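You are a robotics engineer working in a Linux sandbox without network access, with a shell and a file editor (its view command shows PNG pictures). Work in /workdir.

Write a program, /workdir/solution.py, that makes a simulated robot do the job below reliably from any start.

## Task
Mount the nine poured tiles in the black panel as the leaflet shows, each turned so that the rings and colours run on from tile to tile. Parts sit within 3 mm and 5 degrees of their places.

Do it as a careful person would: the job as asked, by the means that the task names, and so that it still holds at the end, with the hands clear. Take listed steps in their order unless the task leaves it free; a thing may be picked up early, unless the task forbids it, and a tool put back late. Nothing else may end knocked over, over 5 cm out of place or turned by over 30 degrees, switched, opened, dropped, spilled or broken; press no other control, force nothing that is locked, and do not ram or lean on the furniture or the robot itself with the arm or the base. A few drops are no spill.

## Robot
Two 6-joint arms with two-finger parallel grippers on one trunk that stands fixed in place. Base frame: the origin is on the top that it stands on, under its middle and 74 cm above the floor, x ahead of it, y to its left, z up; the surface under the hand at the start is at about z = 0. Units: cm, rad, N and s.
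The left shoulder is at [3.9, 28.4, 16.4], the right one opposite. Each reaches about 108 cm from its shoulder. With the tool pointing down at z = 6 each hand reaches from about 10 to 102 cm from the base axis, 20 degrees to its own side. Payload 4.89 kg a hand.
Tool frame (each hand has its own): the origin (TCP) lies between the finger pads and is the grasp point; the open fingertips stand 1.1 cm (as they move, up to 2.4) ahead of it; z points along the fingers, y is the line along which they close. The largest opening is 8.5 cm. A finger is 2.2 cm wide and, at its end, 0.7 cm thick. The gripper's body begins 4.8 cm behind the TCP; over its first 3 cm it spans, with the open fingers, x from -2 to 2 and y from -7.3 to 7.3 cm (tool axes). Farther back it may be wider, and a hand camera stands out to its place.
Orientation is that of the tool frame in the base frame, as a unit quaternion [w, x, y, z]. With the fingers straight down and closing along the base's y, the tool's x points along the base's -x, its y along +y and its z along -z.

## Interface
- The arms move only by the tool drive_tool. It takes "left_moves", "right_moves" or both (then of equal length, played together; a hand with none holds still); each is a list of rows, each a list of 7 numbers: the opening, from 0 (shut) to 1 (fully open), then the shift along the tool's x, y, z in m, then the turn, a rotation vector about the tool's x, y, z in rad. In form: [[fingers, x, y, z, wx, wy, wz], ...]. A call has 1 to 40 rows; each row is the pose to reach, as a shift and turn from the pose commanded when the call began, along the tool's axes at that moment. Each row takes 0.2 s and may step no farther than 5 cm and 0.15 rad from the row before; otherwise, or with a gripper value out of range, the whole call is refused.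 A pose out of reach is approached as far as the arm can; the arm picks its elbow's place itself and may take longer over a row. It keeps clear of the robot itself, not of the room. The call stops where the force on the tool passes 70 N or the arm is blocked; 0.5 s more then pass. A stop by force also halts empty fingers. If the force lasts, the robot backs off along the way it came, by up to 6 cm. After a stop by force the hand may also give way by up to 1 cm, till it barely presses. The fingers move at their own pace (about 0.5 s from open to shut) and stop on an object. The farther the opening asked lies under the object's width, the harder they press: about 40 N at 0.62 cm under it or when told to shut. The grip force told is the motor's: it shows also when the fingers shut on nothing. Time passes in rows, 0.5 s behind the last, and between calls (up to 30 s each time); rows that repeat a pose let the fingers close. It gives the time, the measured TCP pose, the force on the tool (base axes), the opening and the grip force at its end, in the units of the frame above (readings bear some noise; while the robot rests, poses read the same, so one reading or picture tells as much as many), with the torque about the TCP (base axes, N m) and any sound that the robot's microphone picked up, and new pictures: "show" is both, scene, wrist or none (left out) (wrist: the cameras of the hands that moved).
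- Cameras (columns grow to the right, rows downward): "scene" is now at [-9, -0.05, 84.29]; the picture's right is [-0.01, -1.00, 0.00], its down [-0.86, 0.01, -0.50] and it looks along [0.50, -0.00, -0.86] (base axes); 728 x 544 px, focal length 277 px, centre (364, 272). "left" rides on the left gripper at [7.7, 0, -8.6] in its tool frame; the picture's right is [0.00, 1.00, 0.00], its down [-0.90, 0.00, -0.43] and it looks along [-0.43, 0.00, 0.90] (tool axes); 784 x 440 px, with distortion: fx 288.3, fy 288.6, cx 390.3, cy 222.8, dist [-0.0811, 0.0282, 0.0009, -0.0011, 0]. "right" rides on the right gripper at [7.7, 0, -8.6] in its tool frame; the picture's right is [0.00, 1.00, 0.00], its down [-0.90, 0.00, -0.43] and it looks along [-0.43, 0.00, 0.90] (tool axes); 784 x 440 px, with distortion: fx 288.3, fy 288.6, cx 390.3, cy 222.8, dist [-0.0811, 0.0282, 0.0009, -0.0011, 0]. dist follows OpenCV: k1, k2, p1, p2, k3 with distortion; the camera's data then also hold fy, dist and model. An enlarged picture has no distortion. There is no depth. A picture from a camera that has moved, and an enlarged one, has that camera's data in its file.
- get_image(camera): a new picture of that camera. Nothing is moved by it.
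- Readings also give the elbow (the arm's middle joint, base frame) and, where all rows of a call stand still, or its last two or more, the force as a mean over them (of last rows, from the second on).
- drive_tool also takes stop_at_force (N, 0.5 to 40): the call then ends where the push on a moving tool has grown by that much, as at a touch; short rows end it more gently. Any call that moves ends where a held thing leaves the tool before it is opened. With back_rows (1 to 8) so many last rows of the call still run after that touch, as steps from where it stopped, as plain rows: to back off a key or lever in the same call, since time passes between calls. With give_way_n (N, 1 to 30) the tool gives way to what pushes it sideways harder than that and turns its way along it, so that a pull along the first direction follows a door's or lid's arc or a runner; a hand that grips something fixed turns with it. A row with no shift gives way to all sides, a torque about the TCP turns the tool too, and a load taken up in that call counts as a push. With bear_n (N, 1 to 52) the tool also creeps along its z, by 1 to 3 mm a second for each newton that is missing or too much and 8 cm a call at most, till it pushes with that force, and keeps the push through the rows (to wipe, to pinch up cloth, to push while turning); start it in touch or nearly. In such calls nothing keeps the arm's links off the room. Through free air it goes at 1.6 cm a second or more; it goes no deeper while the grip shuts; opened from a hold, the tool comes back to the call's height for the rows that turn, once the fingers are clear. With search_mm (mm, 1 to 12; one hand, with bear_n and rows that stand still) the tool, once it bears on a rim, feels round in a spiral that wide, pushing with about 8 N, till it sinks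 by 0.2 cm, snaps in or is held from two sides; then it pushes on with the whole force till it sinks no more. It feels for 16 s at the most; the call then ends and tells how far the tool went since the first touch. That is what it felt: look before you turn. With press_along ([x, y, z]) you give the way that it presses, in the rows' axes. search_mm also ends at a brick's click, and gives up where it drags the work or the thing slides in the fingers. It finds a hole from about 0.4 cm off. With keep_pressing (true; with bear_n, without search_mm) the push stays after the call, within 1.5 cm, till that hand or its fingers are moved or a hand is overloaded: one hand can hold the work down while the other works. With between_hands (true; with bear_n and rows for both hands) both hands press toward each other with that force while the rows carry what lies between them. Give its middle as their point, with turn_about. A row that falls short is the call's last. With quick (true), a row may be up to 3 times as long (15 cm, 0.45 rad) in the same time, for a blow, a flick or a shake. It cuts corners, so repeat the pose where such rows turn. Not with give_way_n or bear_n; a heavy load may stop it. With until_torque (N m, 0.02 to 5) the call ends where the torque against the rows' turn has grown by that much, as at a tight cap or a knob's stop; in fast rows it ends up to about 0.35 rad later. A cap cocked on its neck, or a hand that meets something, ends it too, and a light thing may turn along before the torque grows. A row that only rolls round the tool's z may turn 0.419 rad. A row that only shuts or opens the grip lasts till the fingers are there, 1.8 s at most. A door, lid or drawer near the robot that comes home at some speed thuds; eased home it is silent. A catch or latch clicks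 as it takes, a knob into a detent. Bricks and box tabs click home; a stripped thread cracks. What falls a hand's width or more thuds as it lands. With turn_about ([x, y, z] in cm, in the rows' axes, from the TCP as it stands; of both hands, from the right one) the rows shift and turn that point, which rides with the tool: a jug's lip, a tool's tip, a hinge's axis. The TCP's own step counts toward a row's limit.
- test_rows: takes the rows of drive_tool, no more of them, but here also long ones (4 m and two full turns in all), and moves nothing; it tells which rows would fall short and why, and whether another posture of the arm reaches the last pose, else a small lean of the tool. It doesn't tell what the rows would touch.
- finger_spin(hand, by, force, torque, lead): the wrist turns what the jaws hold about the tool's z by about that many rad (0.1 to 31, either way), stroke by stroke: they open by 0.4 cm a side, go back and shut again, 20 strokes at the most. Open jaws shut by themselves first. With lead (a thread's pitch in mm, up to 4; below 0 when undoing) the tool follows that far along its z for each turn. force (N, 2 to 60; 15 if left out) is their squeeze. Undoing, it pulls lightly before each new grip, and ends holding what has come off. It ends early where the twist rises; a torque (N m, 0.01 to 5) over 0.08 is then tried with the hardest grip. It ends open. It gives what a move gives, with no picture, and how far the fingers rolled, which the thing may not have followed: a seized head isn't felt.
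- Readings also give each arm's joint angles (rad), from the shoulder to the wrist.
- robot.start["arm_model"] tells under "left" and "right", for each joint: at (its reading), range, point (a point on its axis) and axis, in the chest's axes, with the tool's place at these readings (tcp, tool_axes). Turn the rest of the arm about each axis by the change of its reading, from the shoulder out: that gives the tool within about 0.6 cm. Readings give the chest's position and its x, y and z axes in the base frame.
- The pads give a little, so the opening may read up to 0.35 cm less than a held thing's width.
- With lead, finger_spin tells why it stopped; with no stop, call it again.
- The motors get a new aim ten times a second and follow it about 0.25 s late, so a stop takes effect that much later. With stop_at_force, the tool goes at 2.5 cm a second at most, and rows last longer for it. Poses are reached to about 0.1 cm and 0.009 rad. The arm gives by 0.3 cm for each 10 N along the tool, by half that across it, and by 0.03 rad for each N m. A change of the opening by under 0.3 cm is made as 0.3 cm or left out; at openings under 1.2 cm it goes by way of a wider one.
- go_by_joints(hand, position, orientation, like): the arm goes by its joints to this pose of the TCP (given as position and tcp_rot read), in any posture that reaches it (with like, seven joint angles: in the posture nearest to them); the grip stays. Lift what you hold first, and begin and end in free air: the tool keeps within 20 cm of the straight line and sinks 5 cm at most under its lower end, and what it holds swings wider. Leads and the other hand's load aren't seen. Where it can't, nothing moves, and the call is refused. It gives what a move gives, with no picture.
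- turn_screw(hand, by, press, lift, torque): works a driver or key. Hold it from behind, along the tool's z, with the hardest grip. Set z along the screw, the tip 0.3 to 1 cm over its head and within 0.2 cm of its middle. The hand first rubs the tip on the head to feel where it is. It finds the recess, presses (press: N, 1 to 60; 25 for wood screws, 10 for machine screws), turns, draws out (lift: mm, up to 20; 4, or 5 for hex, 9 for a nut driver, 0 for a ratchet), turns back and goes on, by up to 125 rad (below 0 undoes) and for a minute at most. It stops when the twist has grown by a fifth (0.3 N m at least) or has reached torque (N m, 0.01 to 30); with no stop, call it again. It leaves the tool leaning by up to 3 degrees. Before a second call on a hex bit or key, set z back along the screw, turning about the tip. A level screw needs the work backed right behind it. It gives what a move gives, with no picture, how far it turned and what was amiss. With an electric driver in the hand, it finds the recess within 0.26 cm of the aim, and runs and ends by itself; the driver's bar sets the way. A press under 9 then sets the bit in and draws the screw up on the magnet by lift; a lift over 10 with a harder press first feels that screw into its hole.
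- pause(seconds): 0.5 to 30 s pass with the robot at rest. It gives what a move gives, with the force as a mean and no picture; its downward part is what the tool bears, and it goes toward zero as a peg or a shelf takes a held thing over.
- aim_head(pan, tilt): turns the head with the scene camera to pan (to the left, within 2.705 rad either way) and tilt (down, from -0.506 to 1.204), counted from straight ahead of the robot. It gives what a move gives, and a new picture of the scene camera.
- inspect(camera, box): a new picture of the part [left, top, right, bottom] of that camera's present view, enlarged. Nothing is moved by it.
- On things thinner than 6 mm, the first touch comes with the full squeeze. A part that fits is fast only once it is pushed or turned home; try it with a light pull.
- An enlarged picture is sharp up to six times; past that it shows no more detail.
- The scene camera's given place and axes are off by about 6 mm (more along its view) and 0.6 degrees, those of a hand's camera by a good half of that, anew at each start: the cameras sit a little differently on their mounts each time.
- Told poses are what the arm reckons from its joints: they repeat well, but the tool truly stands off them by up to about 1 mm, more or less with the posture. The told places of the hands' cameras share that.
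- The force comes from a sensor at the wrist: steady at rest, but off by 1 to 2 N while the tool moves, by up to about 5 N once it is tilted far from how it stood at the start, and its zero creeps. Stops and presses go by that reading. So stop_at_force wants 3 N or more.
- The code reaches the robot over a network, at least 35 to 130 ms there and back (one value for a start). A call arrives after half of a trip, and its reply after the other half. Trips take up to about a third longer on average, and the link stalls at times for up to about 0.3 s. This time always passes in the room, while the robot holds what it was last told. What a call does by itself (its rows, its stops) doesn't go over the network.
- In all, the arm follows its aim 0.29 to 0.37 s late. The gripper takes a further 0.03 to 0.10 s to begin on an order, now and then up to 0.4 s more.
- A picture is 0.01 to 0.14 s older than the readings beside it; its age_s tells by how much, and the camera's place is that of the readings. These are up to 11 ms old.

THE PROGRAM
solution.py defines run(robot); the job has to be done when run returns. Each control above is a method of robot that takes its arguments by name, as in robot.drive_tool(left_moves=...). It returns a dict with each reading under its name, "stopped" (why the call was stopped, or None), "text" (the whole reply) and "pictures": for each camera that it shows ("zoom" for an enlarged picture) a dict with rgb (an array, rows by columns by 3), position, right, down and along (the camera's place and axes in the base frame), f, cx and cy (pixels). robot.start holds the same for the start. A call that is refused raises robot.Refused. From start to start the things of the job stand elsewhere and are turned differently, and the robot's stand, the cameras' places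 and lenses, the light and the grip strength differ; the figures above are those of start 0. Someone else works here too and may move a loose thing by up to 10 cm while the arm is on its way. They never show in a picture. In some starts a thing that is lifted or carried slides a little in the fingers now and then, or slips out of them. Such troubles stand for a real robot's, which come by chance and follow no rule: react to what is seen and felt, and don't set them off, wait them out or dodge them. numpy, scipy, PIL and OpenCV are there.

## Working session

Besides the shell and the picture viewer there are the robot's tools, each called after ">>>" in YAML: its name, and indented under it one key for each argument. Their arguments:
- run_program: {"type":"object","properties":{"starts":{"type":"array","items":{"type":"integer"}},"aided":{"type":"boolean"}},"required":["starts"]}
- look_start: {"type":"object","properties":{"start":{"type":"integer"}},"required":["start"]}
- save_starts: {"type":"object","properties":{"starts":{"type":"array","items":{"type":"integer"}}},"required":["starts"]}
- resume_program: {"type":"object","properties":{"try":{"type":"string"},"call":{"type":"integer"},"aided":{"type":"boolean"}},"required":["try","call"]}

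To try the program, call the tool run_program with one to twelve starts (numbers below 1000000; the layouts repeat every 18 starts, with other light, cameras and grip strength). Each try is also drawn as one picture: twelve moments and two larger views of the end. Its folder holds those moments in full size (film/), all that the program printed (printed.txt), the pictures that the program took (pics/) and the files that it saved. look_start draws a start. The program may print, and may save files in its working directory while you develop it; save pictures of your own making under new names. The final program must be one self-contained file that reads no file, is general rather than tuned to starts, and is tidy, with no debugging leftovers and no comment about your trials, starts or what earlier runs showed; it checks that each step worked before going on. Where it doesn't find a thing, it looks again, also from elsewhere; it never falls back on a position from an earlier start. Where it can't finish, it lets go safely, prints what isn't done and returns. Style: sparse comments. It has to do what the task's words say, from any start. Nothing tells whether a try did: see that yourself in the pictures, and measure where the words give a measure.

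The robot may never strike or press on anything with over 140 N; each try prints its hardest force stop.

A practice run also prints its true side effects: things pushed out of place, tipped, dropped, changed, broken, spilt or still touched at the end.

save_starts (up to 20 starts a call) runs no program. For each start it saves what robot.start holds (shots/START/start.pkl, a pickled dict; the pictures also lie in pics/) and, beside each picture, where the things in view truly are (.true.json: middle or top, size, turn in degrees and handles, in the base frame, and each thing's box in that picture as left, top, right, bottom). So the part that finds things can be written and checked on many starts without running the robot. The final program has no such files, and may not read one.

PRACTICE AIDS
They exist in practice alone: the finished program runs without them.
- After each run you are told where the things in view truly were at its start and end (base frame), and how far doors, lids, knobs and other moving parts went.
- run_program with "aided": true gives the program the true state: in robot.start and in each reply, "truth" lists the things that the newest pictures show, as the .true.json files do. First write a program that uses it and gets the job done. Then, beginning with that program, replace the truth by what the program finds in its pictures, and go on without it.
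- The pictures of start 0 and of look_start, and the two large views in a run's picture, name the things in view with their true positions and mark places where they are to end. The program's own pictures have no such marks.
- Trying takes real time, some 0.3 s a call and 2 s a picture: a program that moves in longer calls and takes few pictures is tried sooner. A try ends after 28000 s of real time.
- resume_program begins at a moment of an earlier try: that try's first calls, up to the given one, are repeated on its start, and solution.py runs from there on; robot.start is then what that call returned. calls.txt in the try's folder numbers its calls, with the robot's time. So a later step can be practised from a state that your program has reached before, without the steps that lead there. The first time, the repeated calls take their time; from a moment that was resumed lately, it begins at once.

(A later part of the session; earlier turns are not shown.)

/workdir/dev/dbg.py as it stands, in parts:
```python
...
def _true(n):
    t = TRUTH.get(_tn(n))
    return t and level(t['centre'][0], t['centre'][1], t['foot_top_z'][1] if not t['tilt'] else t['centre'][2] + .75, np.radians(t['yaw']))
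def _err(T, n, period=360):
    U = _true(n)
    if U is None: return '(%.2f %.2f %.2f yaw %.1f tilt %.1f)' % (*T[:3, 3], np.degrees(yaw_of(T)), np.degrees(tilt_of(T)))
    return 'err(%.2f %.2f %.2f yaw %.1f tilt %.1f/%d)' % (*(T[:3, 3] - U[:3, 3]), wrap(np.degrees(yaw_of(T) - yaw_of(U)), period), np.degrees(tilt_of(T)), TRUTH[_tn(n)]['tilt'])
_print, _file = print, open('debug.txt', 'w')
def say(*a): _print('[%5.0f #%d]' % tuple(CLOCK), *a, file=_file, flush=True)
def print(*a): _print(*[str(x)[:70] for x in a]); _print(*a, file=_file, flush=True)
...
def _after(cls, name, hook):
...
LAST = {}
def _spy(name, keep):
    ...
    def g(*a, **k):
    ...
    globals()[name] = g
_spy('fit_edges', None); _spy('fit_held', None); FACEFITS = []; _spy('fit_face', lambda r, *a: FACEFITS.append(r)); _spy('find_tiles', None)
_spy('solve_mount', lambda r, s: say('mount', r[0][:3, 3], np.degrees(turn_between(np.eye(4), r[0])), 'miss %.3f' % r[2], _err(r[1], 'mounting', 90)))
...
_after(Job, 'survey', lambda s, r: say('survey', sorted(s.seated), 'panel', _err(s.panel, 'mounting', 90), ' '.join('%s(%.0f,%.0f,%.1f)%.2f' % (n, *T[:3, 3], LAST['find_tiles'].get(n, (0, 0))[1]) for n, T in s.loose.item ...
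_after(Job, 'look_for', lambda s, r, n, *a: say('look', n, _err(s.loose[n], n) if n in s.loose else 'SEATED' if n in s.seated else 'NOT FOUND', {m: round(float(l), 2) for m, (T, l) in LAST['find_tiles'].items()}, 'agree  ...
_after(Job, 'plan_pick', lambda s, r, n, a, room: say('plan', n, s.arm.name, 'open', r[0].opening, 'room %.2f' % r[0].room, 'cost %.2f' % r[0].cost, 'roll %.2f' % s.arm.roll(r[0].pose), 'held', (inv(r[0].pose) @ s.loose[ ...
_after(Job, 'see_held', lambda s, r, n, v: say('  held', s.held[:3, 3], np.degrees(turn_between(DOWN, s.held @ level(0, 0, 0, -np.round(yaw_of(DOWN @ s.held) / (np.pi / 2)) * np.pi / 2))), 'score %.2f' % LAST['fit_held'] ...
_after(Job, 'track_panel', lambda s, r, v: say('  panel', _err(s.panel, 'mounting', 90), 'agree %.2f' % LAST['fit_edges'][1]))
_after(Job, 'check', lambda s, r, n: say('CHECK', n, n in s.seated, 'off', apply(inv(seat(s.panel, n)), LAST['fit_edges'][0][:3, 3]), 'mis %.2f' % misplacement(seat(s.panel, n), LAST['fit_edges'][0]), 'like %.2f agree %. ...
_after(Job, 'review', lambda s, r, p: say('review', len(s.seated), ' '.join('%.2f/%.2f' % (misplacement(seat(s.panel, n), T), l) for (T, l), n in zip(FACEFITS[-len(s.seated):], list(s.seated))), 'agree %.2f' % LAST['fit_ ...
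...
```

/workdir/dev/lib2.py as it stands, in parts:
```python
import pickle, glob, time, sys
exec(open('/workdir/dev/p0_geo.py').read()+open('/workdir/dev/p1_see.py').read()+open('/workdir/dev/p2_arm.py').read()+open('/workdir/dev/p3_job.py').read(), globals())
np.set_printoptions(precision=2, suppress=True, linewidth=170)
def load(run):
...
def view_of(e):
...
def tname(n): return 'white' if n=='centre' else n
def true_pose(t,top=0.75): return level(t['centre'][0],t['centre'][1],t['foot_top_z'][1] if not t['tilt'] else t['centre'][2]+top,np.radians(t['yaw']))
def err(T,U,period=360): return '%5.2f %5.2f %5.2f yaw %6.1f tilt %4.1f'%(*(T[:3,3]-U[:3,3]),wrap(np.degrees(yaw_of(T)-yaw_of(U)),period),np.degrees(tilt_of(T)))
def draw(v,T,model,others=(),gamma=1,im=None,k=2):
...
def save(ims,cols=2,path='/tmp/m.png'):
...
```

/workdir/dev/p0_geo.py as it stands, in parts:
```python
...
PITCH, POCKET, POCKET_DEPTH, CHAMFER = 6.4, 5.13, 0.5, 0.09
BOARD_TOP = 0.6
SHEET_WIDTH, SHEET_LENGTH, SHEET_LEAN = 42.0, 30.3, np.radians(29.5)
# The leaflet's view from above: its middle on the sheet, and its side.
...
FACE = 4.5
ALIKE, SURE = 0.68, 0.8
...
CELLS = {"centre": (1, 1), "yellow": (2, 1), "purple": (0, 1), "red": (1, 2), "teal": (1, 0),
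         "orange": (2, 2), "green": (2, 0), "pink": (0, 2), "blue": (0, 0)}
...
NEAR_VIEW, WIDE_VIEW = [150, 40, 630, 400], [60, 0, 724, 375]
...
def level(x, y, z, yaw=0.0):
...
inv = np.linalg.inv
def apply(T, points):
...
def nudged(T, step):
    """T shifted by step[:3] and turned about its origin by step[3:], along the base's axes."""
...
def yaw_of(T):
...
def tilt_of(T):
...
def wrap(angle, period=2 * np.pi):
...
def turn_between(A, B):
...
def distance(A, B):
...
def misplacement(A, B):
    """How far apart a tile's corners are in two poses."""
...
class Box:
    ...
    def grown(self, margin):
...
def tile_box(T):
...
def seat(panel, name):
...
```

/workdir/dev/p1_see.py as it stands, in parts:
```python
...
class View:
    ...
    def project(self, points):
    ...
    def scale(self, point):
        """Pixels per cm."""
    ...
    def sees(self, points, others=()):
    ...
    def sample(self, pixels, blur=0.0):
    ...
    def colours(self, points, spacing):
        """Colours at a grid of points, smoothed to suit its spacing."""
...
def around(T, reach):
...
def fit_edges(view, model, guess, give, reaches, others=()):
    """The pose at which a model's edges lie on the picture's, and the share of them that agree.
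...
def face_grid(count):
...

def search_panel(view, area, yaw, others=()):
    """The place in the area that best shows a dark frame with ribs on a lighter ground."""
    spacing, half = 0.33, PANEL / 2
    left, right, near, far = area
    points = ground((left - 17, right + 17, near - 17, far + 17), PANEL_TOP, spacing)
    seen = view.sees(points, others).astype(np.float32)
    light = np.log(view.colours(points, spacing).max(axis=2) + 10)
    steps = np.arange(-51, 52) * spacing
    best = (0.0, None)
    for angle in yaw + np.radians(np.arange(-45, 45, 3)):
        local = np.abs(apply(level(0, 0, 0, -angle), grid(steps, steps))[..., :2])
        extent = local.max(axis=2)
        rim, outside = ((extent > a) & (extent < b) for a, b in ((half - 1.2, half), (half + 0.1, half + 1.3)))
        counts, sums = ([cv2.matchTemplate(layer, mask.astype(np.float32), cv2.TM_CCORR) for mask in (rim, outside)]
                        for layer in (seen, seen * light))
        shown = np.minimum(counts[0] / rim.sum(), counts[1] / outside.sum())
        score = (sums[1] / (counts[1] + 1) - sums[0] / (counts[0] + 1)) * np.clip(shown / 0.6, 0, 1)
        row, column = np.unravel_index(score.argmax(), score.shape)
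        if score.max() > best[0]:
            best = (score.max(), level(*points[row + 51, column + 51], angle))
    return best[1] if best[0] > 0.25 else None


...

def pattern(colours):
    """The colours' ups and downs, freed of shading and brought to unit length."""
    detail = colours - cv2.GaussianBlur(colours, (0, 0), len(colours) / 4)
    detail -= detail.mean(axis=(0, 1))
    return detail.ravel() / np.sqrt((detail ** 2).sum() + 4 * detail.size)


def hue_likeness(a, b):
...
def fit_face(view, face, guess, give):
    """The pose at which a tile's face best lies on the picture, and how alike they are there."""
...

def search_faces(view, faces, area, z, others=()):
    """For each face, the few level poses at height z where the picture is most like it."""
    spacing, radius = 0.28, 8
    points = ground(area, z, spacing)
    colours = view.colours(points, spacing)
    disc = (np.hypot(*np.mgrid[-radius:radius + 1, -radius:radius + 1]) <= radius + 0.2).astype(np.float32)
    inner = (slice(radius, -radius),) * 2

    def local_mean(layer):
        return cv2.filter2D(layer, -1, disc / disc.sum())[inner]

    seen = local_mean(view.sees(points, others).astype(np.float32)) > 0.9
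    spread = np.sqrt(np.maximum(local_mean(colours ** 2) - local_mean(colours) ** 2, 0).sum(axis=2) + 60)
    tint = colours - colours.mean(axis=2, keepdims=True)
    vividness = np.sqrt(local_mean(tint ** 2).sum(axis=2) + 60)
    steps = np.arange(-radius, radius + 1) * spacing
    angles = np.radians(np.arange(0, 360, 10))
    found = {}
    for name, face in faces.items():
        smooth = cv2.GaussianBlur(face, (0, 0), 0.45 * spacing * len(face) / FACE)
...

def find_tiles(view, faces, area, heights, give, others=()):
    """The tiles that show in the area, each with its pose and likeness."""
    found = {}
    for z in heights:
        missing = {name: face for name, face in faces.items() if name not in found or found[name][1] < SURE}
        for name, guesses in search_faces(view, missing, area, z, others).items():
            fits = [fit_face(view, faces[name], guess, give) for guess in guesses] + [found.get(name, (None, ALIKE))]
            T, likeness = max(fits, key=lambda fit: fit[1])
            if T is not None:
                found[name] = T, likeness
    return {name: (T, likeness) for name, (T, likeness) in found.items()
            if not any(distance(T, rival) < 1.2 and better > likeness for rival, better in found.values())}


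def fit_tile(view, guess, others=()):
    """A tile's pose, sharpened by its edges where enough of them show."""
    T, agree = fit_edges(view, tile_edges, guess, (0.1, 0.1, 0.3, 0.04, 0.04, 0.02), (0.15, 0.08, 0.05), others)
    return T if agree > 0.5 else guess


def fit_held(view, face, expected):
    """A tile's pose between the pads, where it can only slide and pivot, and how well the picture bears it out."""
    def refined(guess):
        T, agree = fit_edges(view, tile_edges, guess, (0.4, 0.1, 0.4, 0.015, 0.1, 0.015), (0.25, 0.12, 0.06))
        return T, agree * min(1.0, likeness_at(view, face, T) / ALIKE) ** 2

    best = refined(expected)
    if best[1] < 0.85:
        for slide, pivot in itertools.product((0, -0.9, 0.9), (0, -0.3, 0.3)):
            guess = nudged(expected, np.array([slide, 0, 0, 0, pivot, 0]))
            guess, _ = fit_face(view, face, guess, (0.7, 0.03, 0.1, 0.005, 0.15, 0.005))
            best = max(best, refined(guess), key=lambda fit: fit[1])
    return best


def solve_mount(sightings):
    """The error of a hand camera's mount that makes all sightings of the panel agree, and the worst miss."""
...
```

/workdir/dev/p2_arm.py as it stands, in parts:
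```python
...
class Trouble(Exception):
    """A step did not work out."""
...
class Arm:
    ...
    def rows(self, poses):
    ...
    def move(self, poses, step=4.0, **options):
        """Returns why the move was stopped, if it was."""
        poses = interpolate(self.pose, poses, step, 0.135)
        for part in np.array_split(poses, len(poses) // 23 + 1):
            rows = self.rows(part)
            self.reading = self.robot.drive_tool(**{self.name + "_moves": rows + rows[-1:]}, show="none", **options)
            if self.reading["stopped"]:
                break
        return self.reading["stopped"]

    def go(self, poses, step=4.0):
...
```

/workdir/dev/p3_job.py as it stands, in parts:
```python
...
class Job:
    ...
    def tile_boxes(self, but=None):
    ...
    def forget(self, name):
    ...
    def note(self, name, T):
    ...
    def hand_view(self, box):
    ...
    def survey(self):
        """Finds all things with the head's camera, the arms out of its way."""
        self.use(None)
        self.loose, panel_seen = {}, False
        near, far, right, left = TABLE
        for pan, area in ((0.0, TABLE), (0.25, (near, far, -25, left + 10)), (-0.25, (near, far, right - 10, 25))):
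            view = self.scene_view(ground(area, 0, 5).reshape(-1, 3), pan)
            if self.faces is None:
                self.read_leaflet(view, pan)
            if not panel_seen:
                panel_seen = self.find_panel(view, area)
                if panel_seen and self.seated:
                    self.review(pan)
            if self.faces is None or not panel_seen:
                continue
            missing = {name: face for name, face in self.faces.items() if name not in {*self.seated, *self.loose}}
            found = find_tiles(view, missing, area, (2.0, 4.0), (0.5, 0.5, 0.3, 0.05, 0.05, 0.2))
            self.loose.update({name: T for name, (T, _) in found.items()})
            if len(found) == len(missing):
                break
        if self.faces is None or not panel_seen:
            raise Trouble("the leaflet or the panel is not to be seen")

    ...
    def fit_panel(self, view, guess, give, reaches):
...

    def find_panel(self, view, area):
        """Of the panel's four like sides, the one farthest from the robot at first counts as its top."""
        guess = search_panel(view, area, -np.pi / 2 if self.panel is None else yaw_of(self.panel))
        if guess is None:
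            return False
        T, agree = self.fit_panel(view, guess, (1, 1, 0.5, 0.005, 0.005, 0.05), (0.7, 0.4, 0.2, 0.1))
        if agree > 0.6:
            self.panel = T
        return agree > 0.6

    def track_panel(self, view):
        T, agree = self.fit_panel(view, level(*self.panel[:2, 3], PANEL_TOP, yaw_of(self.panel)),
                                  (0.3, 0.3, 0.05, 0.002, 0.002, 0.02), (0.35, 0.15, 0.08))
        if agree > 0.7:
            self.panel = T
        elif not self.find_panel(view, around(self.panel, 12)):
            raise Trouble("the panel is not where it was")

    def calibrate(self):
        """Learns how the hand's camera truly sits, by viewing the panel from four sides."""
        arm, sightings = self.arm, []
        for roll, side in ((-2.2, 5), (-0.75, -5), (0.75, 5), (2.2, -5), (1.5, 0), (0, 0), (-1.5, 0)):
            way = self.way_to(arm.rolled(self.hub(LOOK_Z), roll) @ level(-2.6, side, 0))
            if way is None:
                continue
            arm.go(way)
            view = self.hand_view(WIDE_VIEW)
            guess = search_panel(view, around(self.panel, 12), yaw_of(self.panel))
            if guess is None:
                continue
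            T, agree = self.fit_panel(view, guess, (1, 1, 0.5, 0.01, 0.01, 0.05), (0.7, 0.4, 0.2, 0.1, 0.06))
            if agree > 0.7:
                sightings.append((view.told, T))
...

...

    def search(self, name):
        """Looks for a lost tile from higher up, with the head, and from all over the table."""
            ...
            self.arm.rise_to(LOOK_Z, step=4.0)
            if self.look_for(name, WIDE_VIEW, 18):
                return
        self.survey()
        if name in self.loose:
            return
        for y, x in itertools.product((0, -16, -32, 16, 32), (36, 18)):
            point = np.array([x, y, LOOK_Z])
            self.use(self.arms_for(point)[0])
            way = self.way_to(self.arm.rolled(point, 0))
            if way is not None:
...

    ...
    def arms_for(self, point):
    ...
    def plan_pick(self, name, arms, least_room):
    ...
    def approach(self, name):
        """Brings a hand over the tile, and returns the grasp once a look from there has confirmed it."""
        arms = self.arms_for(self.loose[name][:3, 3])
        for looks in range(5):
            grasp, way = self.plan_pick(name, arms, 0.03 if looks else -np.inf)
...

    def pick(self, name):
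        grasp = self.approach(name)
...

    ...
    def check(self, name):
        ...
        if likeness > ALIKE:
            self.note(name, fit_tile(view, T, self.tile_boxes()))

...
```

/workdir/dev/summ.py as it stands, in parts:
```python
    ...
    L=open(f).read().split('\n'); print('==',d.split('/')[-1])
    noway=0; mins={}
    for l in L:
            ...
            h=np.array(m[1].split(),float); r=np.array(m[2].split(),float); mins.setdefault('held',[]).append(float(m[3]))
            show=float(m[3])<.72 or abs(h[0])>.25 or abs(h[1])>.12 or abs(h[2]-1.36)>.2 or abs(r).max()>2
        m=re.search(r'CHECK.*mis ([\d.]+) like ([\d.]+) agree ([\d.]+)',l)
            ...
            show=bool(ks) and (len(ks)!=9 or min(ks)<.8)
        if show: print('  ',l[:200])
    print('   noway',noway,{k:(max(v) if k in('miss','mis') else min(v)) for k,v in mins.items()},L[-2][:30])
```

```bash
cd /workdir; ls runs; sed -i "s/if not t\['tilt'\] else/if not t.get('tilt',0) else/; s/TRUTH\[_tn(n)\]\['tilt'\]/TRUTH[_tn(n)].get('tilt', 0)/" dev/dbg.py dev/lib2.py; grep -n "tilt" dev/dbg.py | cut -c1-200; grep -n "mount \|do not agree" runs/013_start5*/debug.txt | cut -c1-170 | head -12; grep -n "mount \|do not agree" runs/013_start12*/debug.txt | cut -c1-170 | head -8; cat dev/t15.py; tail -5 runs/013_start2*/printed.txt | cut -c1-300
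```

```text
002_start0
003_start4
004_start0
005_start0
006_start8
007_start12
008_start26
008_start30
008_start33
009_start19
009_start22
009_start26
009_start30
009_start33
010_start8
011_start0
012_start0
012_start1
012_start8
013_start12
013_start15
013_start2
013_start3
013_start4
013_start5
10:    return t and level(t['centre'][0], t['centre'][1], t['foot_top_z'][1] if not t.get('tilt',0) else t['centre'][2] + .75, np.radians(t['yaw']))
13:    if U is None: return '(%.2f %.2f %.2f yaw %.1f tilt %.1f)' % (*T[:3, 3], np.degrees(yaw_of(T)), np.degrees(tilt_of(T)))
14:    return 'err(%.2f %.2f %.2f yaw %.1f tilt %.1f/%d)' % (*(T[:3, 3] - U[:3, 3]), wrap(np.degrees(yaw_of(T) - yaw_of(U)), period), np.degrees(tilt_of(T)), TRUTH[_tn(n)].get('tilt', 0))
2:[   57 #22] mount [ 0.21  0.23 -0.66] [-0.05  0.21 -0.16] miss 0.028 err(0.03 -0.04 0.00 yaw -0.0 tilt 0.0/0)
91:[  329 #203] mount [-0.4   2.86  0.96] [-0.2  -0.31  0.05] miss 1.643 err(1.78 1.66 0.00 yaw -0.3 tilt 0.0/0)
92:[  331 #206] mount [ 0.52  0.61 -0.1 ] [-0.22 -8.84 18.  ] miss 1.941 err(1.92 -0.51 0.00 yaw -20.2 tilt 0.0/0)
93:[  335 #209] mount [-0.01  1.34  0.25] [-0.21 -8.44 17.11] miss 1.614 err(1.73 0.40 0.00 yaw -19.2 tilt 0.0/0)
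94:[  339 #212] mount [2.16 1.11 0.13] [ -0.13 -15.13  31.15] miss 1.320 err(0.80 -0.56 0.00 yaw -34.7 tilt 0.0/0)
95:the right camera's views of the panel do not agree
96:[  354 #224] mount [-0.37  2.85  0.97] [-0.21 -0.56  0.5 ] miss 1.640 err(1.80 1.65 0.00 yaw -0.8 tilt 0.0/0)
97:[  356 #227] mount [ 0.57  0.67 -0.08] [-0.05 -9.03 18.3 ] miss 1.888 err(1.92 -0.51 0.00 yaw -20.5 tilt 0.0/0)
98:[  360 #230] mount [0.05 1.38 0.24] [-0.09 -8.52 17.28] miss 1.645 err(1.71 0.37 0.00 yaw -19.4 tilt 0.0/0)
99:[  364 #233] mount [2.12 1.14 0.14] [ -0.04 -14.91  30.82] miss 1.365 err(0.79 -0.54 0.00 yaw -34.3 tilt 0.0/0)
100:the right camera's views of the panel do not agree
101:[  378 #245] mount [-0.37  2.88  0.98] [-0.16 -0.48  0.4 ] miss 1.626 err(1.79 1.66 0.00 yaw -0.7 tilt 0.0/0)
2:[   57 #22] mount [ 0.06  0.23 -0.56] [ 0.07  0.02 -0.12] miss 0.053 err(-0.00 0.10 0.00 yaw -0.1 tilt 0.0/0)
91:[  341 #204] mount [-0.63  2.76  1.33] [-0.15 -0.55  1.19] miss 1.677 err(1.84 1.67 0.00 yaw -0.7 tilt 0.0/0)
92:[  344 #207] mount [0.49 0.48 0.25] [-0.1  -9.2  19.03] miss 1.797 err(1.91 -0.48 0.00 yaw -20.5 tilt 0.0/0)
93:[  348 #210] mount [-0.03  1.13  0.56] [-0.15 -8.7  18.01] miss 1.670 err(1.69 0.36 0.00 yaw -19.4 tilt 0.0/0)
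94:[  352 #213] mount [-0.03  1.13  0.56] [-0.15 -8.7  18.01] miss 1.670 err(1.69 0.36 0.00 yaw -19.4 tilt 0.0/0)
95:the right camera's views of the panel do not agree
96:[  366 #225] mount [-0.64  2.77  1.36] [-0.1  -0.48  1.06] miss 1.655 err(1.81 1.67 0.00 yaw -0.5 tilt 0.0/0)
97:[  369 #228] mount [-0.64  2.77  1.36] [-0.1  -0.48  1.06] miss 1.655 err(1.81 1.67 0.00 yaw -0.5 tilt 0.0/0)
from lib2 import *
ims=[]
for a in sys.argv[1:]:
    run,c=a.split(':'); L,F=load(run); e=L[int(c)]; v=view_of(e); P=e['panel']
    oth=[tile_box(T).grown(.2) for T in [*e['loose'].values(),*(seat(P,n) for n in e['seated'])]]
    if e['width']<5.2: v.blockers.append(tile_box(e['tool']@e['held']).grown(.2))
    Q,ag=fit_edges(v,panel_edges,level(*P[:2,3],2.3,yaw_of(P)),(0.3, 0.3, 0.05, 0.002, 0.002, 0.02), (0.35, 0.15, 0.08),oth)
    print(a,ag,err(Q,P),v.f)
    ims.append(draw(v,Q,panel_edges,oth,gamma=.6,k=1))
save(ims)
    U = _true(n)
  File "solution.py", line 1128, in _true
    return t and level(t['centre'][0], t['centre'][1], t['foot_top_z'][1] if not t['tilt'] else t['centre'][2] + .75, np.radians(t['yaw']))
                                                                                 ~^^^^^^^^
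KeyError: 'tilt'
```

```bash
cd /workdir/dev; cat > t16.py <<'E'
from lib2 import *
L,F=load('013_start5'); ims=[]
for c in [c for c in L if 190<c<213]:
    e=L[c]; v=view_of(e); P=e['panel']
    g=search_panel(v,around(P,12),yaw_of(P))
    oth=[tile_box(T).grown(.2) for T in [*e['loose'].values(),*(seat(g,n) for n in e['seated'])]]
    Q,ag=fit_edges(v,panel_edges,g,(1, 1, 0.5, 0.01, 0.01, 0.05), (0.7, 0.4, 0.2, 0.1, 0.06),oth)
    print(c,'guess',err(g,P),'fit',err(Q,P),'%.2f'%ag)
    ims.append(cv2.resize(draw(v,Q,panel_edges,oth,gamma=.6,k=1),None,fx=.6,fy=.6))
save(ims[:6],cols=2)
E
python3 t16.py
```

```text
194 guess  0.37  6.31 -0.03 yaw    0.0 tilt  0.0 fit  0.34  6.11 -0.40 yaw   -0.2 tilt  0.4 0.90
197 guess  0.37  0.04 -0.03 yaw    0.0 tilt  0.0 fit  0.21  0.23 -0.40 yaw   -0.1 tilt  0.4 1.00
200 guess -0.29  0.04 -0.03 yaw    0.0 tilt  0.0 fit -0.22  0.13 -0.43 yaw   -0.1 tilt  0.2 1.00
203 guess  6.31 -0.29 -0.03 yaw    0.0 tilt  0.0 fit  6.13 -0.27 -0.36 yaw   -0.2 tilt  0.1 0.94
206 guess -0.29 -0.29 -0.03 yaw    0.0 tilt  0.0 fit -0.26 -0.08 -0.39 yaw   -0.1 tilt  0.2 1.00
209 guess  0.04  0.37 -0.03 yaw    0.0 tilt  0.0 fit -0.03  0.29 -0.42 yaw   -0.1 tilt  0.3 1.00
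212 guess  0.37  0.04 -0.03 yaw    0.0 tilt  0.0 fit  0.36  0.08 -0.43 yaw   -0.1 tilt  0.3 1.00
```

View /tmp/m.png

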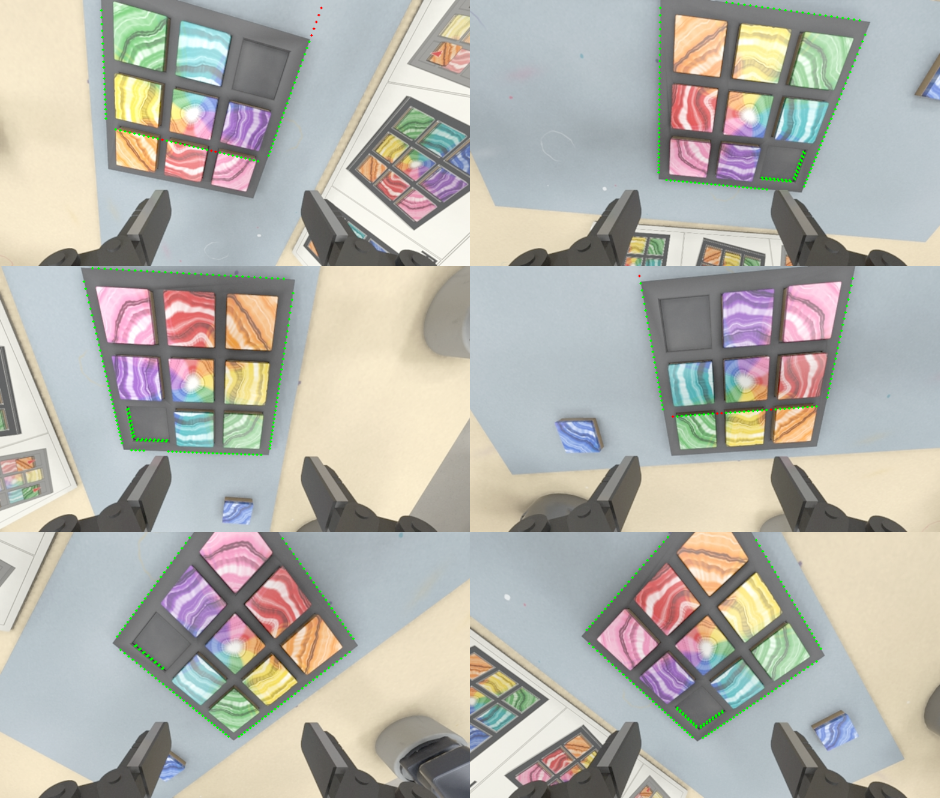

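```bash
cd /workdir/dev; cat > t17.py <<'E'
from lib2 import *
ims=[]
for run,c,n in (('013_start4',127,'teal'),('013_start4',144,'teal'),('013_start4',170,'orange'),('013_start4',223,'green'),('013_start15',88,'yellow'),('013_start15',312,'blue')):
    L,F=load(run); c=max(k for k in L if k<=c); e=L[c]; v=view_of(e); P=e['panel']
    U=true_pose(e['truth'][tname(n)])
    oth=[tile_box(T) for m,T in [*e['loose'].items(),*((m,seat(P,m)) for m in e['seated'])] if m!=n]
    T,l=fit_face(v,F[n],U,(0.5,0.5,0.7,0.15,0.15,0.2))
    Q,ag=fit_edges(v, tile_edges, T, (0.1, 0.1, 0.3, 0.04, 0.04, 0.02), (0.15, 0.08, 0.05), oth)
    R,ag2=fit_edges(v, tile_edges, U, (0.1, 0.1, 0.3, 0.04, 0.04, 0.02), (0.15, 0.08, 0.05), oth)
    print(run,c,n,'true z %.2f'%U[2,3],'\n  face',err(T,U),'%.2f'%l,'\n  edge',err(Q,U),'%.2f'%ag,'\n  from truth',err(R,U),'%.2f'%ag2)
    im=draw(v,Q,tile_edges,oth,gamma=.7,k=2); x,y=(v.project(U[:3,3])*2).astype(int); im=np.pad(im,((300,300),(300,300),(0,0)))
    ims.append(cv2.resize(im[y+50:y+550,x+50:x+550],None,fx=.8,fy=.8))
save(ims,cols=3)
E
python3 t17.py; grep -n "#12[0-9]\]\|#14[0-9]\]\|#1[67][0-9]\]\|#22[0-9]\]" ../runs/013_start4*/debug.txt | grep "look\|CHECK" | cut -c1-210
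```

```text
013_start4 127 teal true z 2.10 
  face  0.10 -0.04 -0.05 yaw    0.3 tilt  0.9 0.92 
  edge  0.07 -0.06 -0.06 yaw   -0.3 tilt  0.2 0.98 
  from truth  0.07 -0.05 -0.06 yaw   -0.3 tilt  0.0 0.98
013_start4 144 teal true z 3.30 
  face  0.15  0.16 -0.52 yaw    0.5 tilt  5.3 0.93 
  edge  0.15  0.04 -0.42 yaw    0.1 tilt  3.3 0.85 
  from truth  0.07 -0.01 -0.00 yaw   -0.2 tilt  4.5 0.85
013_start4 170 orange true z 2.10 
  face  0.44  0.01 -0.92 yaw    6.6 tilt 23.8 0.90 
  edge  0.44  0.06 -1.08 yaw    7.4 tilt 23.6 0.38 
  from truth  0.00 -0.02 -0.19 yaw   -0.3 tilt  2.8 0.97
013_start4 223 green true z 3.30 
  face  0.13  0.03  0.16 yaw   -1.1 tilt  4.0 0.89 
  edge  0.18 -0.02  0.22 yaw   -0.8 tilt  2.1 0.90 
  from truth  0.14  0.02  0.10 yaw   -0.1 tilt  0.2 0.94
013_start15 88 yellow true z 2.10 
  face -0.02 -0.05  0.01 yaw    0.1 tilt  0.9 0.97 
  edge  0.07 -0.11 -0.42 yaw    0.4 tilt  4.9 0.92 
  from truth  0.07 -0.11 -0.43 yaw    0.4 tilt  5.2 0.92
013_start15 312 blue true z 3.30 
  face  0.03  0.02 -0.07 yaw    0.2 tilt  1.3 0.89 
  edge  0.06  0.05 -0.16 yaw   -0.4 tilt  0.9 0.90 
  from truth  0.05  0.04 -0.13 yaw   -0.6 tilt  0.8 0.92
47:[  222 #124] CHECK red True off [-0.05  0.03 -0.03] mis 0.06 like 0.95 agree 0.96 err(0.02 -0.07 -0.02 yaw -0.0 tilt 0.2/0)
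49:[  226 #127] look teal err(0.06 -0.06 -0.05 yaw -0.4 tilt 0.0/0) {'teal': 0.92, 'orange': 0.89} agree 0.33
58:[  250 #144] CHECK teal False off [-0.16  0.04 -0.4 ] mis 0.56 like 0.93 agree 0.83 err(0.14 0.03 -0.39 yaw 0.1 tilt 3.1/0)
60:[  251 #147] look teal err(0.14 0.07 -0.46 yaw -0.2 tilt 3.3/0) {'teal': 0.95} agree 0.85
72:[  276 #167] CHECK teal True off [-0.04  0.   -0.06] mis 0.09 like 0.93 agree 1.00 err(0.09 -0.07 -0.06 yaw -0.4 tilt 0.6/0)
74:[  279 #170] look orange err(0.42 0.00 -0.87 yaw 6.5 tilt 22.9/0) {'orange': 0.9} agree 0.36
79:[  290 #178] look orange err(-0.04 -0.10 -0.00 yaw -0.3 tilt 1.0/0) {'orange': 0.95} agree 0.89
99:[  364 #223] CHECK green False off [0.05 0.03 0.2 ] mis 0.33 like 0.89 agree 0.90 err(0.18 -0.02 0.22 yaw -0.8 tilt 2.0/0)
101:[  368 #226] look green err(0.01 -0.02 -0.09 yaw -0.1 tilt 0.2/0) {'green': 0.92} agree 0.92
104:[  372 #229] look pink err(-0.02 -0.10 0.06 yaw 0.4 tilt 0.4/0) {'pink': 0.94} agree 0.96
```

View /tmp/m.png

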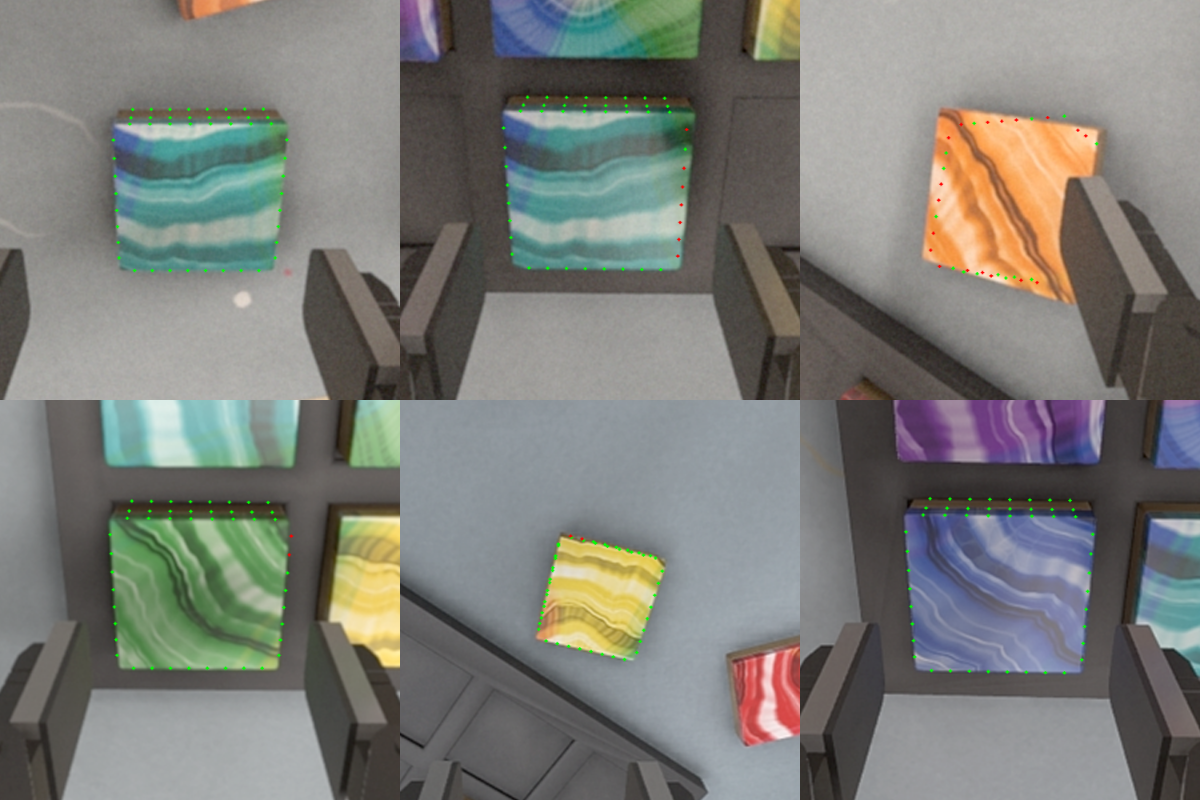

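```bash
cd /workdir/dev; cp p1_see.py /tmp/p1_old.py; python3 - <<'E'
import re
s=open('p1_see.py').read()
old=s[s.index('def pattern(colours):'):s.index('def search_faces(')]
new='''def pattern(colours, seen):
    """The ups and downs of the colours that are seen, freed of shading and brought to unit length."""
    weight = np.dstack([seen] * 3).astype(np.float32)
    shading, cover = (cv2.GaussianBlur(layer, (0, 0), len(colours) / 4) for layer in (colours * weight, weight))
    detail = (colours - shading / (cover + 1e-4)) * weight
    detail -= weight * detail.sum(axis=(0, 1)) / max(1, seen.sum())
    return detail.ravel() / np.sqrt((detail ** 2).sum() + 4 * detail.size)


def shrunk(face, count):
    return cv2.resize(face, (count, count), interpolation=cv2.INTER_AREA)


def likeness_at(view, face, T):
    """How like a face the picture is at a pose, in pattern and in hue."""
    points = apply(T, face_grid(24))
    seen, both = view.sees(points), (view.colours(points, FACE / 24), shrunk(face, 24))
    a, b = ((colours - colours.mean(axis=2, keepdims=True))[seen] for colours in both)
    hue = (a * b).sum() / np.sqrt((a ** 2).sum() * (b ** 2).sum() + 1e-6)
    return pattern(both[0], seen) @ pattern(both[1], seen) * max(0.0, hue) * min(1.0, seen.mean() / 0.8)


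def fit_face(view, face, guess, give):
    """The pose at which a tile's face best lies on the picture, and how alike they are there."""
    step = np.zeros(6)
    for count in (12, 24):
        points = face_grid(count)
        seen = view.sees(apply(nudged(guess, step), points))
        wanted, blur = pattern(shrunk(face, count), seen), 0.45 * FACE / count * view.scale(guess[:3, 3])

        def misses(trial):
            shown = view.sample(view.project(apply(nudged(guess, trial), points)), blur)
            return np.concatenate([pattern(shown, seen) - wanted, 0.04 * trial / give])

        probes = np.diag((0.06, 0.06, 0.15, 0.03, 0.03, 0.02))
        step = least_squares(misses, step, x_scale=give, max_nfev=12, xtol=1e-3, ftol=1e-3, jac=lambda trial:
                             np.column_stack([(misses(trial + p) - misses(trial - p)) / (2 * p.sum())
                                              for p in probes])).x
    return nudged(guess, step), likeness_at(view, face, nudged(guess, step))


'''
s=s.replace(old,new)
old=s[s.index('def fit_tile('):s.index('def fit_held(')]
new='''def fit_tile(view, face, guess, others=()):
    """A resting tile's pose, and the share of its edges that agree. It lies level unless the picture says no."""
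    reaches, ray = (0.15, 0.08, 0.05), guess[:3, 3] - view.eye
    fits = []
    for z in REST_HEIGHTS:
        if abs(z - guess[2, 3]) < 1.2:
            flat = level(*view.eye + ray * (z - view.eye[2]) / ray[2], yaw_of(guess))
            flat, _ = fit_face(view, face, flat, (0.3, 0.3, 0.01, 0.002, 0.002, 0.1))
            fits.append(fit_edges(view, tile_edges, flat, (0.1, 0.1, 0.04, 0.006, 0.006, 0.02), reaches, others))
    flat = max(fits, key=lambda fit: fit[1], default=(guess, 0.0))
    free = fit_edges(view, tile_edges, guess, (0.1, 0.1, 0.3, 0.04, 0.04, 0.02), reaches, others)
    T, agree = free if free[1] > flat[1] + 0.12 else flat
    return T if agree > 0.5 else guess, agree


'''
s=s.replace(old,new)
open('p1_see.py','w').write(s)
s=open('p0_geo.py').read()
s=s.replace("BOARD_TOP = 0.6\n","# A level tile's top: on the table, on the board, in a pocket, on the panel's ribs.\nREST_HEIGHTS = (1.5, 2.1, 3.3, 3.8)\n")
open('p0_geo.py','w').write(s)
E
cat > t18.py <<'E'
from lib2 import *
import multiprocessing as mp, os
def one(run):
    L,F=load(run); out=[]
    for c,e in L.items():
        if e['tool'] is None or e['width']<5.3 or e['tool'][2,3]>12: continue
        v=view_of(e); P=e['panel']; tool=e['tool']
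        # nearest tile by truth
        ns=[(np.linalg.norm(np.subtract(e['truth'][tname(n)]['centre'][:2],tool[:2,3])),n) for n in CELLS if tname(n) in e['truth']]
        d,n=min(ns)
        if d>4: continue
        t=e['truth'][tname(n)]; U=true_pose(t)
        oth=[tile_box(T) for m,T in [*e['loose'].items(),*((m,seat(P,m)) for m in e['seated'])] if m!=n]
        G=level(*U[:2,3],U[2,3],yaw_of(U))@level(.1,-.1,0,.04)
        T,l=fit_face(v,F[n],G,(0.5,0.5,0.7,0.15,0.15,0.2))
        if l<.5:
            T,l=max((fit_face(v,F[n],G@level(0,0,0,k*np.pi/2),(0.5,0.5,0.7,0.15,0.15,0.2)) for k in range(4)),key=lambda x:x[1])
        Q,ag=fit_tile(v,F[n],T,oth)
        R,ag2=fit_edges(v, tile_edges, T, (0.1, 0.1, 0.3, 0.04, 0.04, 0.02), (0.15, 0.08, 0.05), oth)
        out.append((run,c,n,U[2,3],t.get('tilt',0),l,ag,ag2,*(Q[:3,3]-U[:3,3]),np.degrees(wrap(yaw_of(Q)-yaw_of(U),np.pi/2)),np.degrees(tilt_of(Q)),R[2,3]-U[2,3]))
    return out
runs=[os.path.basename(os.path.dirname(p)) for a in sys.argv[1:] for p in sorted(glob.glob(f'/workdir/runs/{a}*/log.pkl'))]
import lib2
def load(run):
    d=pickle.load(open(f'/workdir/runs/{run}/log.pkl','rb')); return {e['call']:e for e in d['log']}, d['faces']
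with mp.Pool(4) as p: R=sum(p.map(one,runs),[])
A=np.array([r[3:] for r in R]); print(len(R),'cols z tilt like ag agfree dx dy dz yaw tilt dzfree'); print('std',A.std(0)); print('min',A.min(0)); print('max',A.max(0))
for r in R:
    if r[6]<.75 or abs(r[10])>.15 or r[12]>1.5 or abs(r[11])>1 or r[5]<.8: print(r[:3],np.array(r[3:]))
E
nproc; time OMP_NUM_THREADS=1 python3 t18.py 012 013
```

```text
2
162 cols z tilt like ag agfree dx dy dz yaw tilt dzfree
std [0.65 1.29 0.03 0.06 0.06 0.06 0.06 0.04 0.29 1.28 0.1 ]
min [ 1.5   0.    0.83  0.73  0.73 -0.16 -0.14 -0.2  -0.65  0.01 -0.74]
max [3.3  8.   0.98 1.   1.   0.18 0.13 0.07 0.58 7.79 0.22]
('012_start0', 194, 'green') [ 1.85  8.    0.96  0.96  0.96 -0.04 -0.03 -0.07  0.44  7.26 -0.07]
('012_start1', 244, 'blue') [ 1.85  6.    0.94  0.96  0.96 -0.02  0.06 -0.02 -0.41  6.45 -0.02]
('012_start8', 204, 'green') [ 1.85  6.    0.96  0.94  0.94 -0.16  0.01 -0.1  -0.11  6.03 -0.1 ]
('013_start12', 26, 'centre') [ 1.85  6.    0.95  0.98  0.98 -0.11  0.02 -0.16 -0.4   6.12 -0.16]
('013_start15', 26, 'centre') [ 1.85  5.    0.97  0.88  0.88 -0.01 -0.03 -0.09 -0.38  4.91 -0.09]
('013_start15', 189, 'teal') [ 3.3   0.    0.94  0.73  0.77 -0.05 -0.01 -0.02 -0.65  0.06 -0.09]
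('013_start3', 192, 'blue') [ 1.85  7.    0.96  0.94  0.94 -0.02 -0.04 -0.14  0.14  7.79 -0.14]
('013_start4', 26, 'centre') [ 1.85  6.    0.94  0.97  0.97 -0.01  0.   -0.04  0.14  5.68 -0.04]
('013_start4', 170, 'orange') [ 2.1   0.    0.97  1.    1.    0.02 -0.02 -0.2  -0.26  2.68 -0.2 ]
real	0m30.608s
user	0m56.187s
sys	0m0.836s
```

```bash
cd /workdir/dev; python3 - <<'E'
s=open('p1_see.py').read()
old=s[s.index('def likeness_at('):s.index('def fit_face(')]
new='''def likeness_at(view, face, T, count=24):
    """How like a face the picture is at a pose, in pattern and in hue."""
    points = apply(T, face_grid(count))
    seen, both = view.sees(points), (view.colours(points, FACE / count), shrunk(face, count))
    a, b = ((colours - colours.mean(axis=2, keepdims=True))[seen] for colours in both)
    hue = (a * b).sum() / np.sqrt((a ** 2).sum() * (b ** 2).sum() + 1e-6)
    return pattern(both[0], seen) @ pattern(both[1], seen) * max(0.0, hue) * min(1.0, seen.mean() / 0.8)


'''
new='''def hue_likeness(view, face, T):
    points = apply(T, face_grid(24))
    seen = view.sees(points)
    a, b = ((colours - colours.mean(axis=2, keepdims=True))[seen]
            for colours in (view.colours(points, FACE / 24), shrunk(face, 24)))
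    return max(0.0, (a * b).sum() / np.sqrt((a ** 2).sum() * (b ** 2).sum() + 1e-6)) * min(1.0, seen.mean() / 0.8)


def likeness_at(view, face, T):
    points = apply(T, face_grid(24))
    seen = view.sees(points)
    return pattern(view.colours(points, FACE / 24), seen) @ pattern(shrunk(face, 24), seen) * hue_likeness(view, face, T)


'''
s=s.replace(old,new)
s=s.replace("def search_panel(view, area, yaw, others=()):","def search_panel(view, area, yaw):").replace("    seen = view.sees(points, others).astype(np.float32)\n    light","    seen = view.sees(points).astype(np.float32)\n    light")
s=s.replace("shows a dark frame with ribs on a lighter ground","shows a dark rim on a lighter ground")
s=s.replace("def search_faces(view, faces, area, z, others=()):","def search_faces(view, faces, area, z):").replace("local_mean(view.sees(points, others).astype","local_mean(view.sees(points).astype")
s=s.replace("def find_tiles(view, faces, area, heights, give, others=()):","def find_tiles(view, faces, area, give):").replace("    for z in heights:\n        missing","    for z in SEARCH_HEIGHTS:\n        missing").replace("search_faces(view, missing, area, z, others)","search_faces(view, missing, area, z)")
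open('p1_see.py','w').write(s)

s=open('p0_geo.py').read()
s=s.replace("REST_HEIGHTS = (1.5, 2.1, 3.3, 3.8)\n","REST_HEIGHTS = (1.5, 2.1, 3.3, 3.8)\nSEARCH_HEIGHTS = (2.0, 4.0)\n")
open('p0_geo.py','w').write(s)

s=open('p3_job.py').read()
s=s.replace("find_tiles(view, missing, area, (2.0, 4.0), ","find_tiles(view, missing, area, ")
old=s[s.index('    def find_panel('):s.index('    def track_panel(')]
new='''    def sight_panel(self, view, area, tilt):
        """The panel's pose, if it shows. Of its four like sides, the far one at first counts as its top."""
        guess = search_panel(view, area, -np.pi / 2 if self.panel is None else yaw_of(self.panel))
        if guess is None:
            return None
        # A rib between mounted tiles can pass for the rim, so their colours have a say.
        guess = max((guess @ level(x, y, 0) for x, y in itertools.product((0, -PITCH, PITCH), repeat=2)),
                    key=lambda T: sum(hue_likeness(view, self.faces[name], seat(T, name)) for name in self.seated))
        T, agree = self.fit_panel(view, guess, (1, 1, 0.5, tilt, tilt, 0.05), (0.7, 0.4, 0.2, 0.1, 0.06))
        return T if agree > 0.62 else None

    def find_panel(self, view, area):
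        T = self.sight_panel(view, area, 0.005)
        if T is not None:
            self.panel = T
        return T is not None

'''
s=s.replace(old,new)
old=s[s.index('            guess = search_panel(view, around(self.panel, 12), yaw_of(self.panel))'):s.index('    def search(self')]
new='''            T = self.sight_panel(view, around(self.panel, 12), 0.01)
            if T is None:
                continue
            for earlier in itertools.combinations(sightings, 3):
                mount_error, panel, miss = solve_mount([(view.told, T), *earlier])
                if miss < 0.2:
                    arm.mount_error, self.panel = mount_error, panel
                    return
            sightings.append((view.told, T))
        raise Trouble(f"the {arm.name} camera's views of the panel do not agree")

    def look_for(self, name, box, reach):
        """Looks with the hand's camera for a tile and its loose neighbours. Returns whether it showed sharply."""
        view = self.hand_view(box)
        faces = {other: face for other, face in self.faces.items() if other not in self.seated}
        found = find_tiles(view, faces, around(self.arm.pose, reach), (0.5, 0.5, 0.7, 0.15, 0.15, 0.2))
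        self.forget(name)
        sharp = {}
        for other, (T, likeness) in found.items():
            T, agree = fit_tile(view, faces[other], T, self.tile_boxes(but=other))
            sharp[other] = agree > 0.6
            if other == name or likeness > SURE and sharp[other]:
                self.loose[other] = T
        return sharp.get(name, False)

'''
s=s.replace(old,new)
s=s.replace('''            if self.look_for(name, WIDE_VIEW, 18):
                return
        self.survey()''','''            self.look_for(name, WIDE_VIEW, 18)
        if name not in self.loose:
            self.survey()''')
s=s.replace('''        if name in self.loose:
            return
        for y, x in itertools.product((0, -16, -32, 16, 32), (36, 18)):
            point''','''        for y, x in itertools.product((0, -16, -32, 16, 32), (36, 18)):
            if name in self.loose:
                return
            point''')
s=s.replace('''                if self.look_for(name, WIDE_VIEW, 18):
                    return
        raise Trouble(f"the {name} tile is not to be seen")''','''                self.look_for(name, WIDE_VIEW, 18)
        if name not in self.loose:
            raise Trouble(f"the {name} tile is not to be seen")''')
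old=s[s.index('        arms = self.arms_for(self.loose[name][:3, 3])\n        for looks'):s.index('    def pick(')]
new='''        arms, sharp = self.arms_for(self.loose[name][:3, 3]), False
        for looks in range(5):
            grasp, way = self.plan_pick(name, arms, 0.03 if looks else -np.inf)
            near = distance(self.arm.pose, way[-1]) < 2.5 and (len(way) == 1 or looks > 1)
            self.arm.opening = grasp.opening
            self.arm.go(way)
            if near and (sharp or looks > 2):
                return grasp
            sharp = self.look_for(name, NEAR_VIEW, 11)
            if name not in self.loose:
                break
            self.note(name, self.loose[name])
            if name in self.seated:
                raise Trouble(f"the {name} tile is in its place already")
            arms.sort(key=lambda arm: arm is not self.arm)
        raise Trouble(f"the {name} tile is not where it was")

'''
s=s.replace(old,new)
s=s.replace("self.note(name, fit_tile(view, T, self.tile_boxes()))","self.note(name, fit_tile(view, self.faces[name], T, self.tile_boxes())[0])")
open('p3_job.py','w').write(s)

s=open('p2_arm.py').read()
s=s.replace('''            self.reading = self.robot.drive_tool(**{self.name + "_moves": rows + rows[-1:]}, show="none", **options)
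''','''            try:
                self.reading = self.robot.drive_tool(**{self.name + "_moves": rows + rows[-1:]}, show="none", **options)
            except self.robot.Refused as refusal:
                raise Trouble(f"the {self.name} arm refused a move: {refusal}") from refusal
''')
open('p2_arm.py','w').write(s)

s=open('dbg.py').read()
s=s.replace("_spy('fit_edges', None);","_spy('fit_edges', None); TILEFITS = []; _spy('fit_tile', lambda r, *a: TILEFITS.append(r));")
s=s.replace("'agree %.2f' % LAST['fit_edges'][1]))\n_after(Job, 'plan_pick'","'agree %.2f' % next((g for T, g in TILEFITS[::-1] if T is s.loose.get(n)), 0)))\n_after(Job, 'plan_pick'")
i=s.index("_after(Job, 'check'"); j=s.index("\n",i)
s=s[:i]+"_after(Job, 'check', lambda s, r, n: say('CHECK', n, n in s.seated, 'off', apply(inv(seat(s.panel, n)), TILEFITS[-1][0][:3, 3]), 'mis %.2f' % misplacement(seat(s.panel, n), TILEFITS[-1][0]), 'like %.2f agree %.2f' % (FACEFITS[-1][1] if len(FACEFITS) < 4 else max(f[1] for f in FACEFITS[-3:]), TILEFITS[-1][1]), _err(TILEFITS[-1][0], n)))"+s[j:]
open('dbg.py','w').write(s)
s=open('summ.py').read()
s=s.replace("abs(h[2]-1.36)>.2","not 1.05<h[2]<1.7").replace("        if show: print('  ',l[:200])","        if show:\n            shown+=1\n            if shown<=14: print('  ',l[:170])").replace("noway=0;","noway=0; shown=0;").replace("print('   noway',noway,","print('   shown',shown,'noway',noway,")
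open('summ.py','w').write(s)
E
./build.sh dbg.py
cat > t19.py <<'E'
from lib2 import *
for run in ('013_start5','013_start12'):
    L,F=load(run); S=[]
    for c in [c for c in L if 190<c<214 and L[c]['tool'] is not None and L[c]['tool'][2,3]>15]:
        e=L[c]; v=view_of(e); j=Job.__new__(Job); j.panel,j.loose,j.seated,j.faces=e['panel'],e['loose'],e['seated'],F
        T=j.sight_panel(v,around(j.panel,12),.01)
        if T is None: print(c,None); continue
        S.append((v.told,T))
        if len(S)>=4:
            m,p,miss=solve_mount(S[-4:]); t=e['truth']['mounting']
            print(c,m[:3,3],np.degrees(turn_between(np.eye(4),m)),'%.3f'%miss,err(p,level(*t['centre'][:2],2.3,np.radians(t['yaw'])),90))
E
python3 t19.py
```

```text
1224 ../solution.py
203 [-0.18 -0.06 -0.44] [-0.17 -0.12 -0.26] 0.024  0.03 -0.04  0.00 yaw    0.1 tilt  0.0
206 [-0.17 -0.07 -0.43] [-0.17 -0.13 -0.21] 0.029  0.03 -0.05  0.00 yaw    0.0 tilt  0.0
209 [-0.18 -0.06 -0.43] [-0.15 -0.12 -0.26] 0.022  0.03 -0.04  0.00 yaw    0.1 tilt  0.0
212 [-0.19 -0.07 -0.44] [-0.18 -0.11 -0.29] 0.026  0.04 -0.04  0.00 yaw    0.1 tilt  0.0
204 [-0.08 -0.07 -0.02] [ 0.01 -0.26  0.4 ] 0.060  0.02  0.05  0.00 yaw    0.2 tilt  0.0
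207 [-0.04 -0.07 -0.03] [ 0.01 -0.37  0.42] 0.033  0.02  0.04  0.00 yaw    0.1 tilt  0.0
210 [-0.05 -0.07 -0.02] [ 0.   -0.35  0.35] 0.029  0.03  0.05  0.00 yaw    0.2 tilt  0.0
213 [-0.07 -0.06 -0.01] [ 0.01 -0.26  0.32] 0.039  0.02  0.04  0.00 yaw    0.2 tilt  0.0
```

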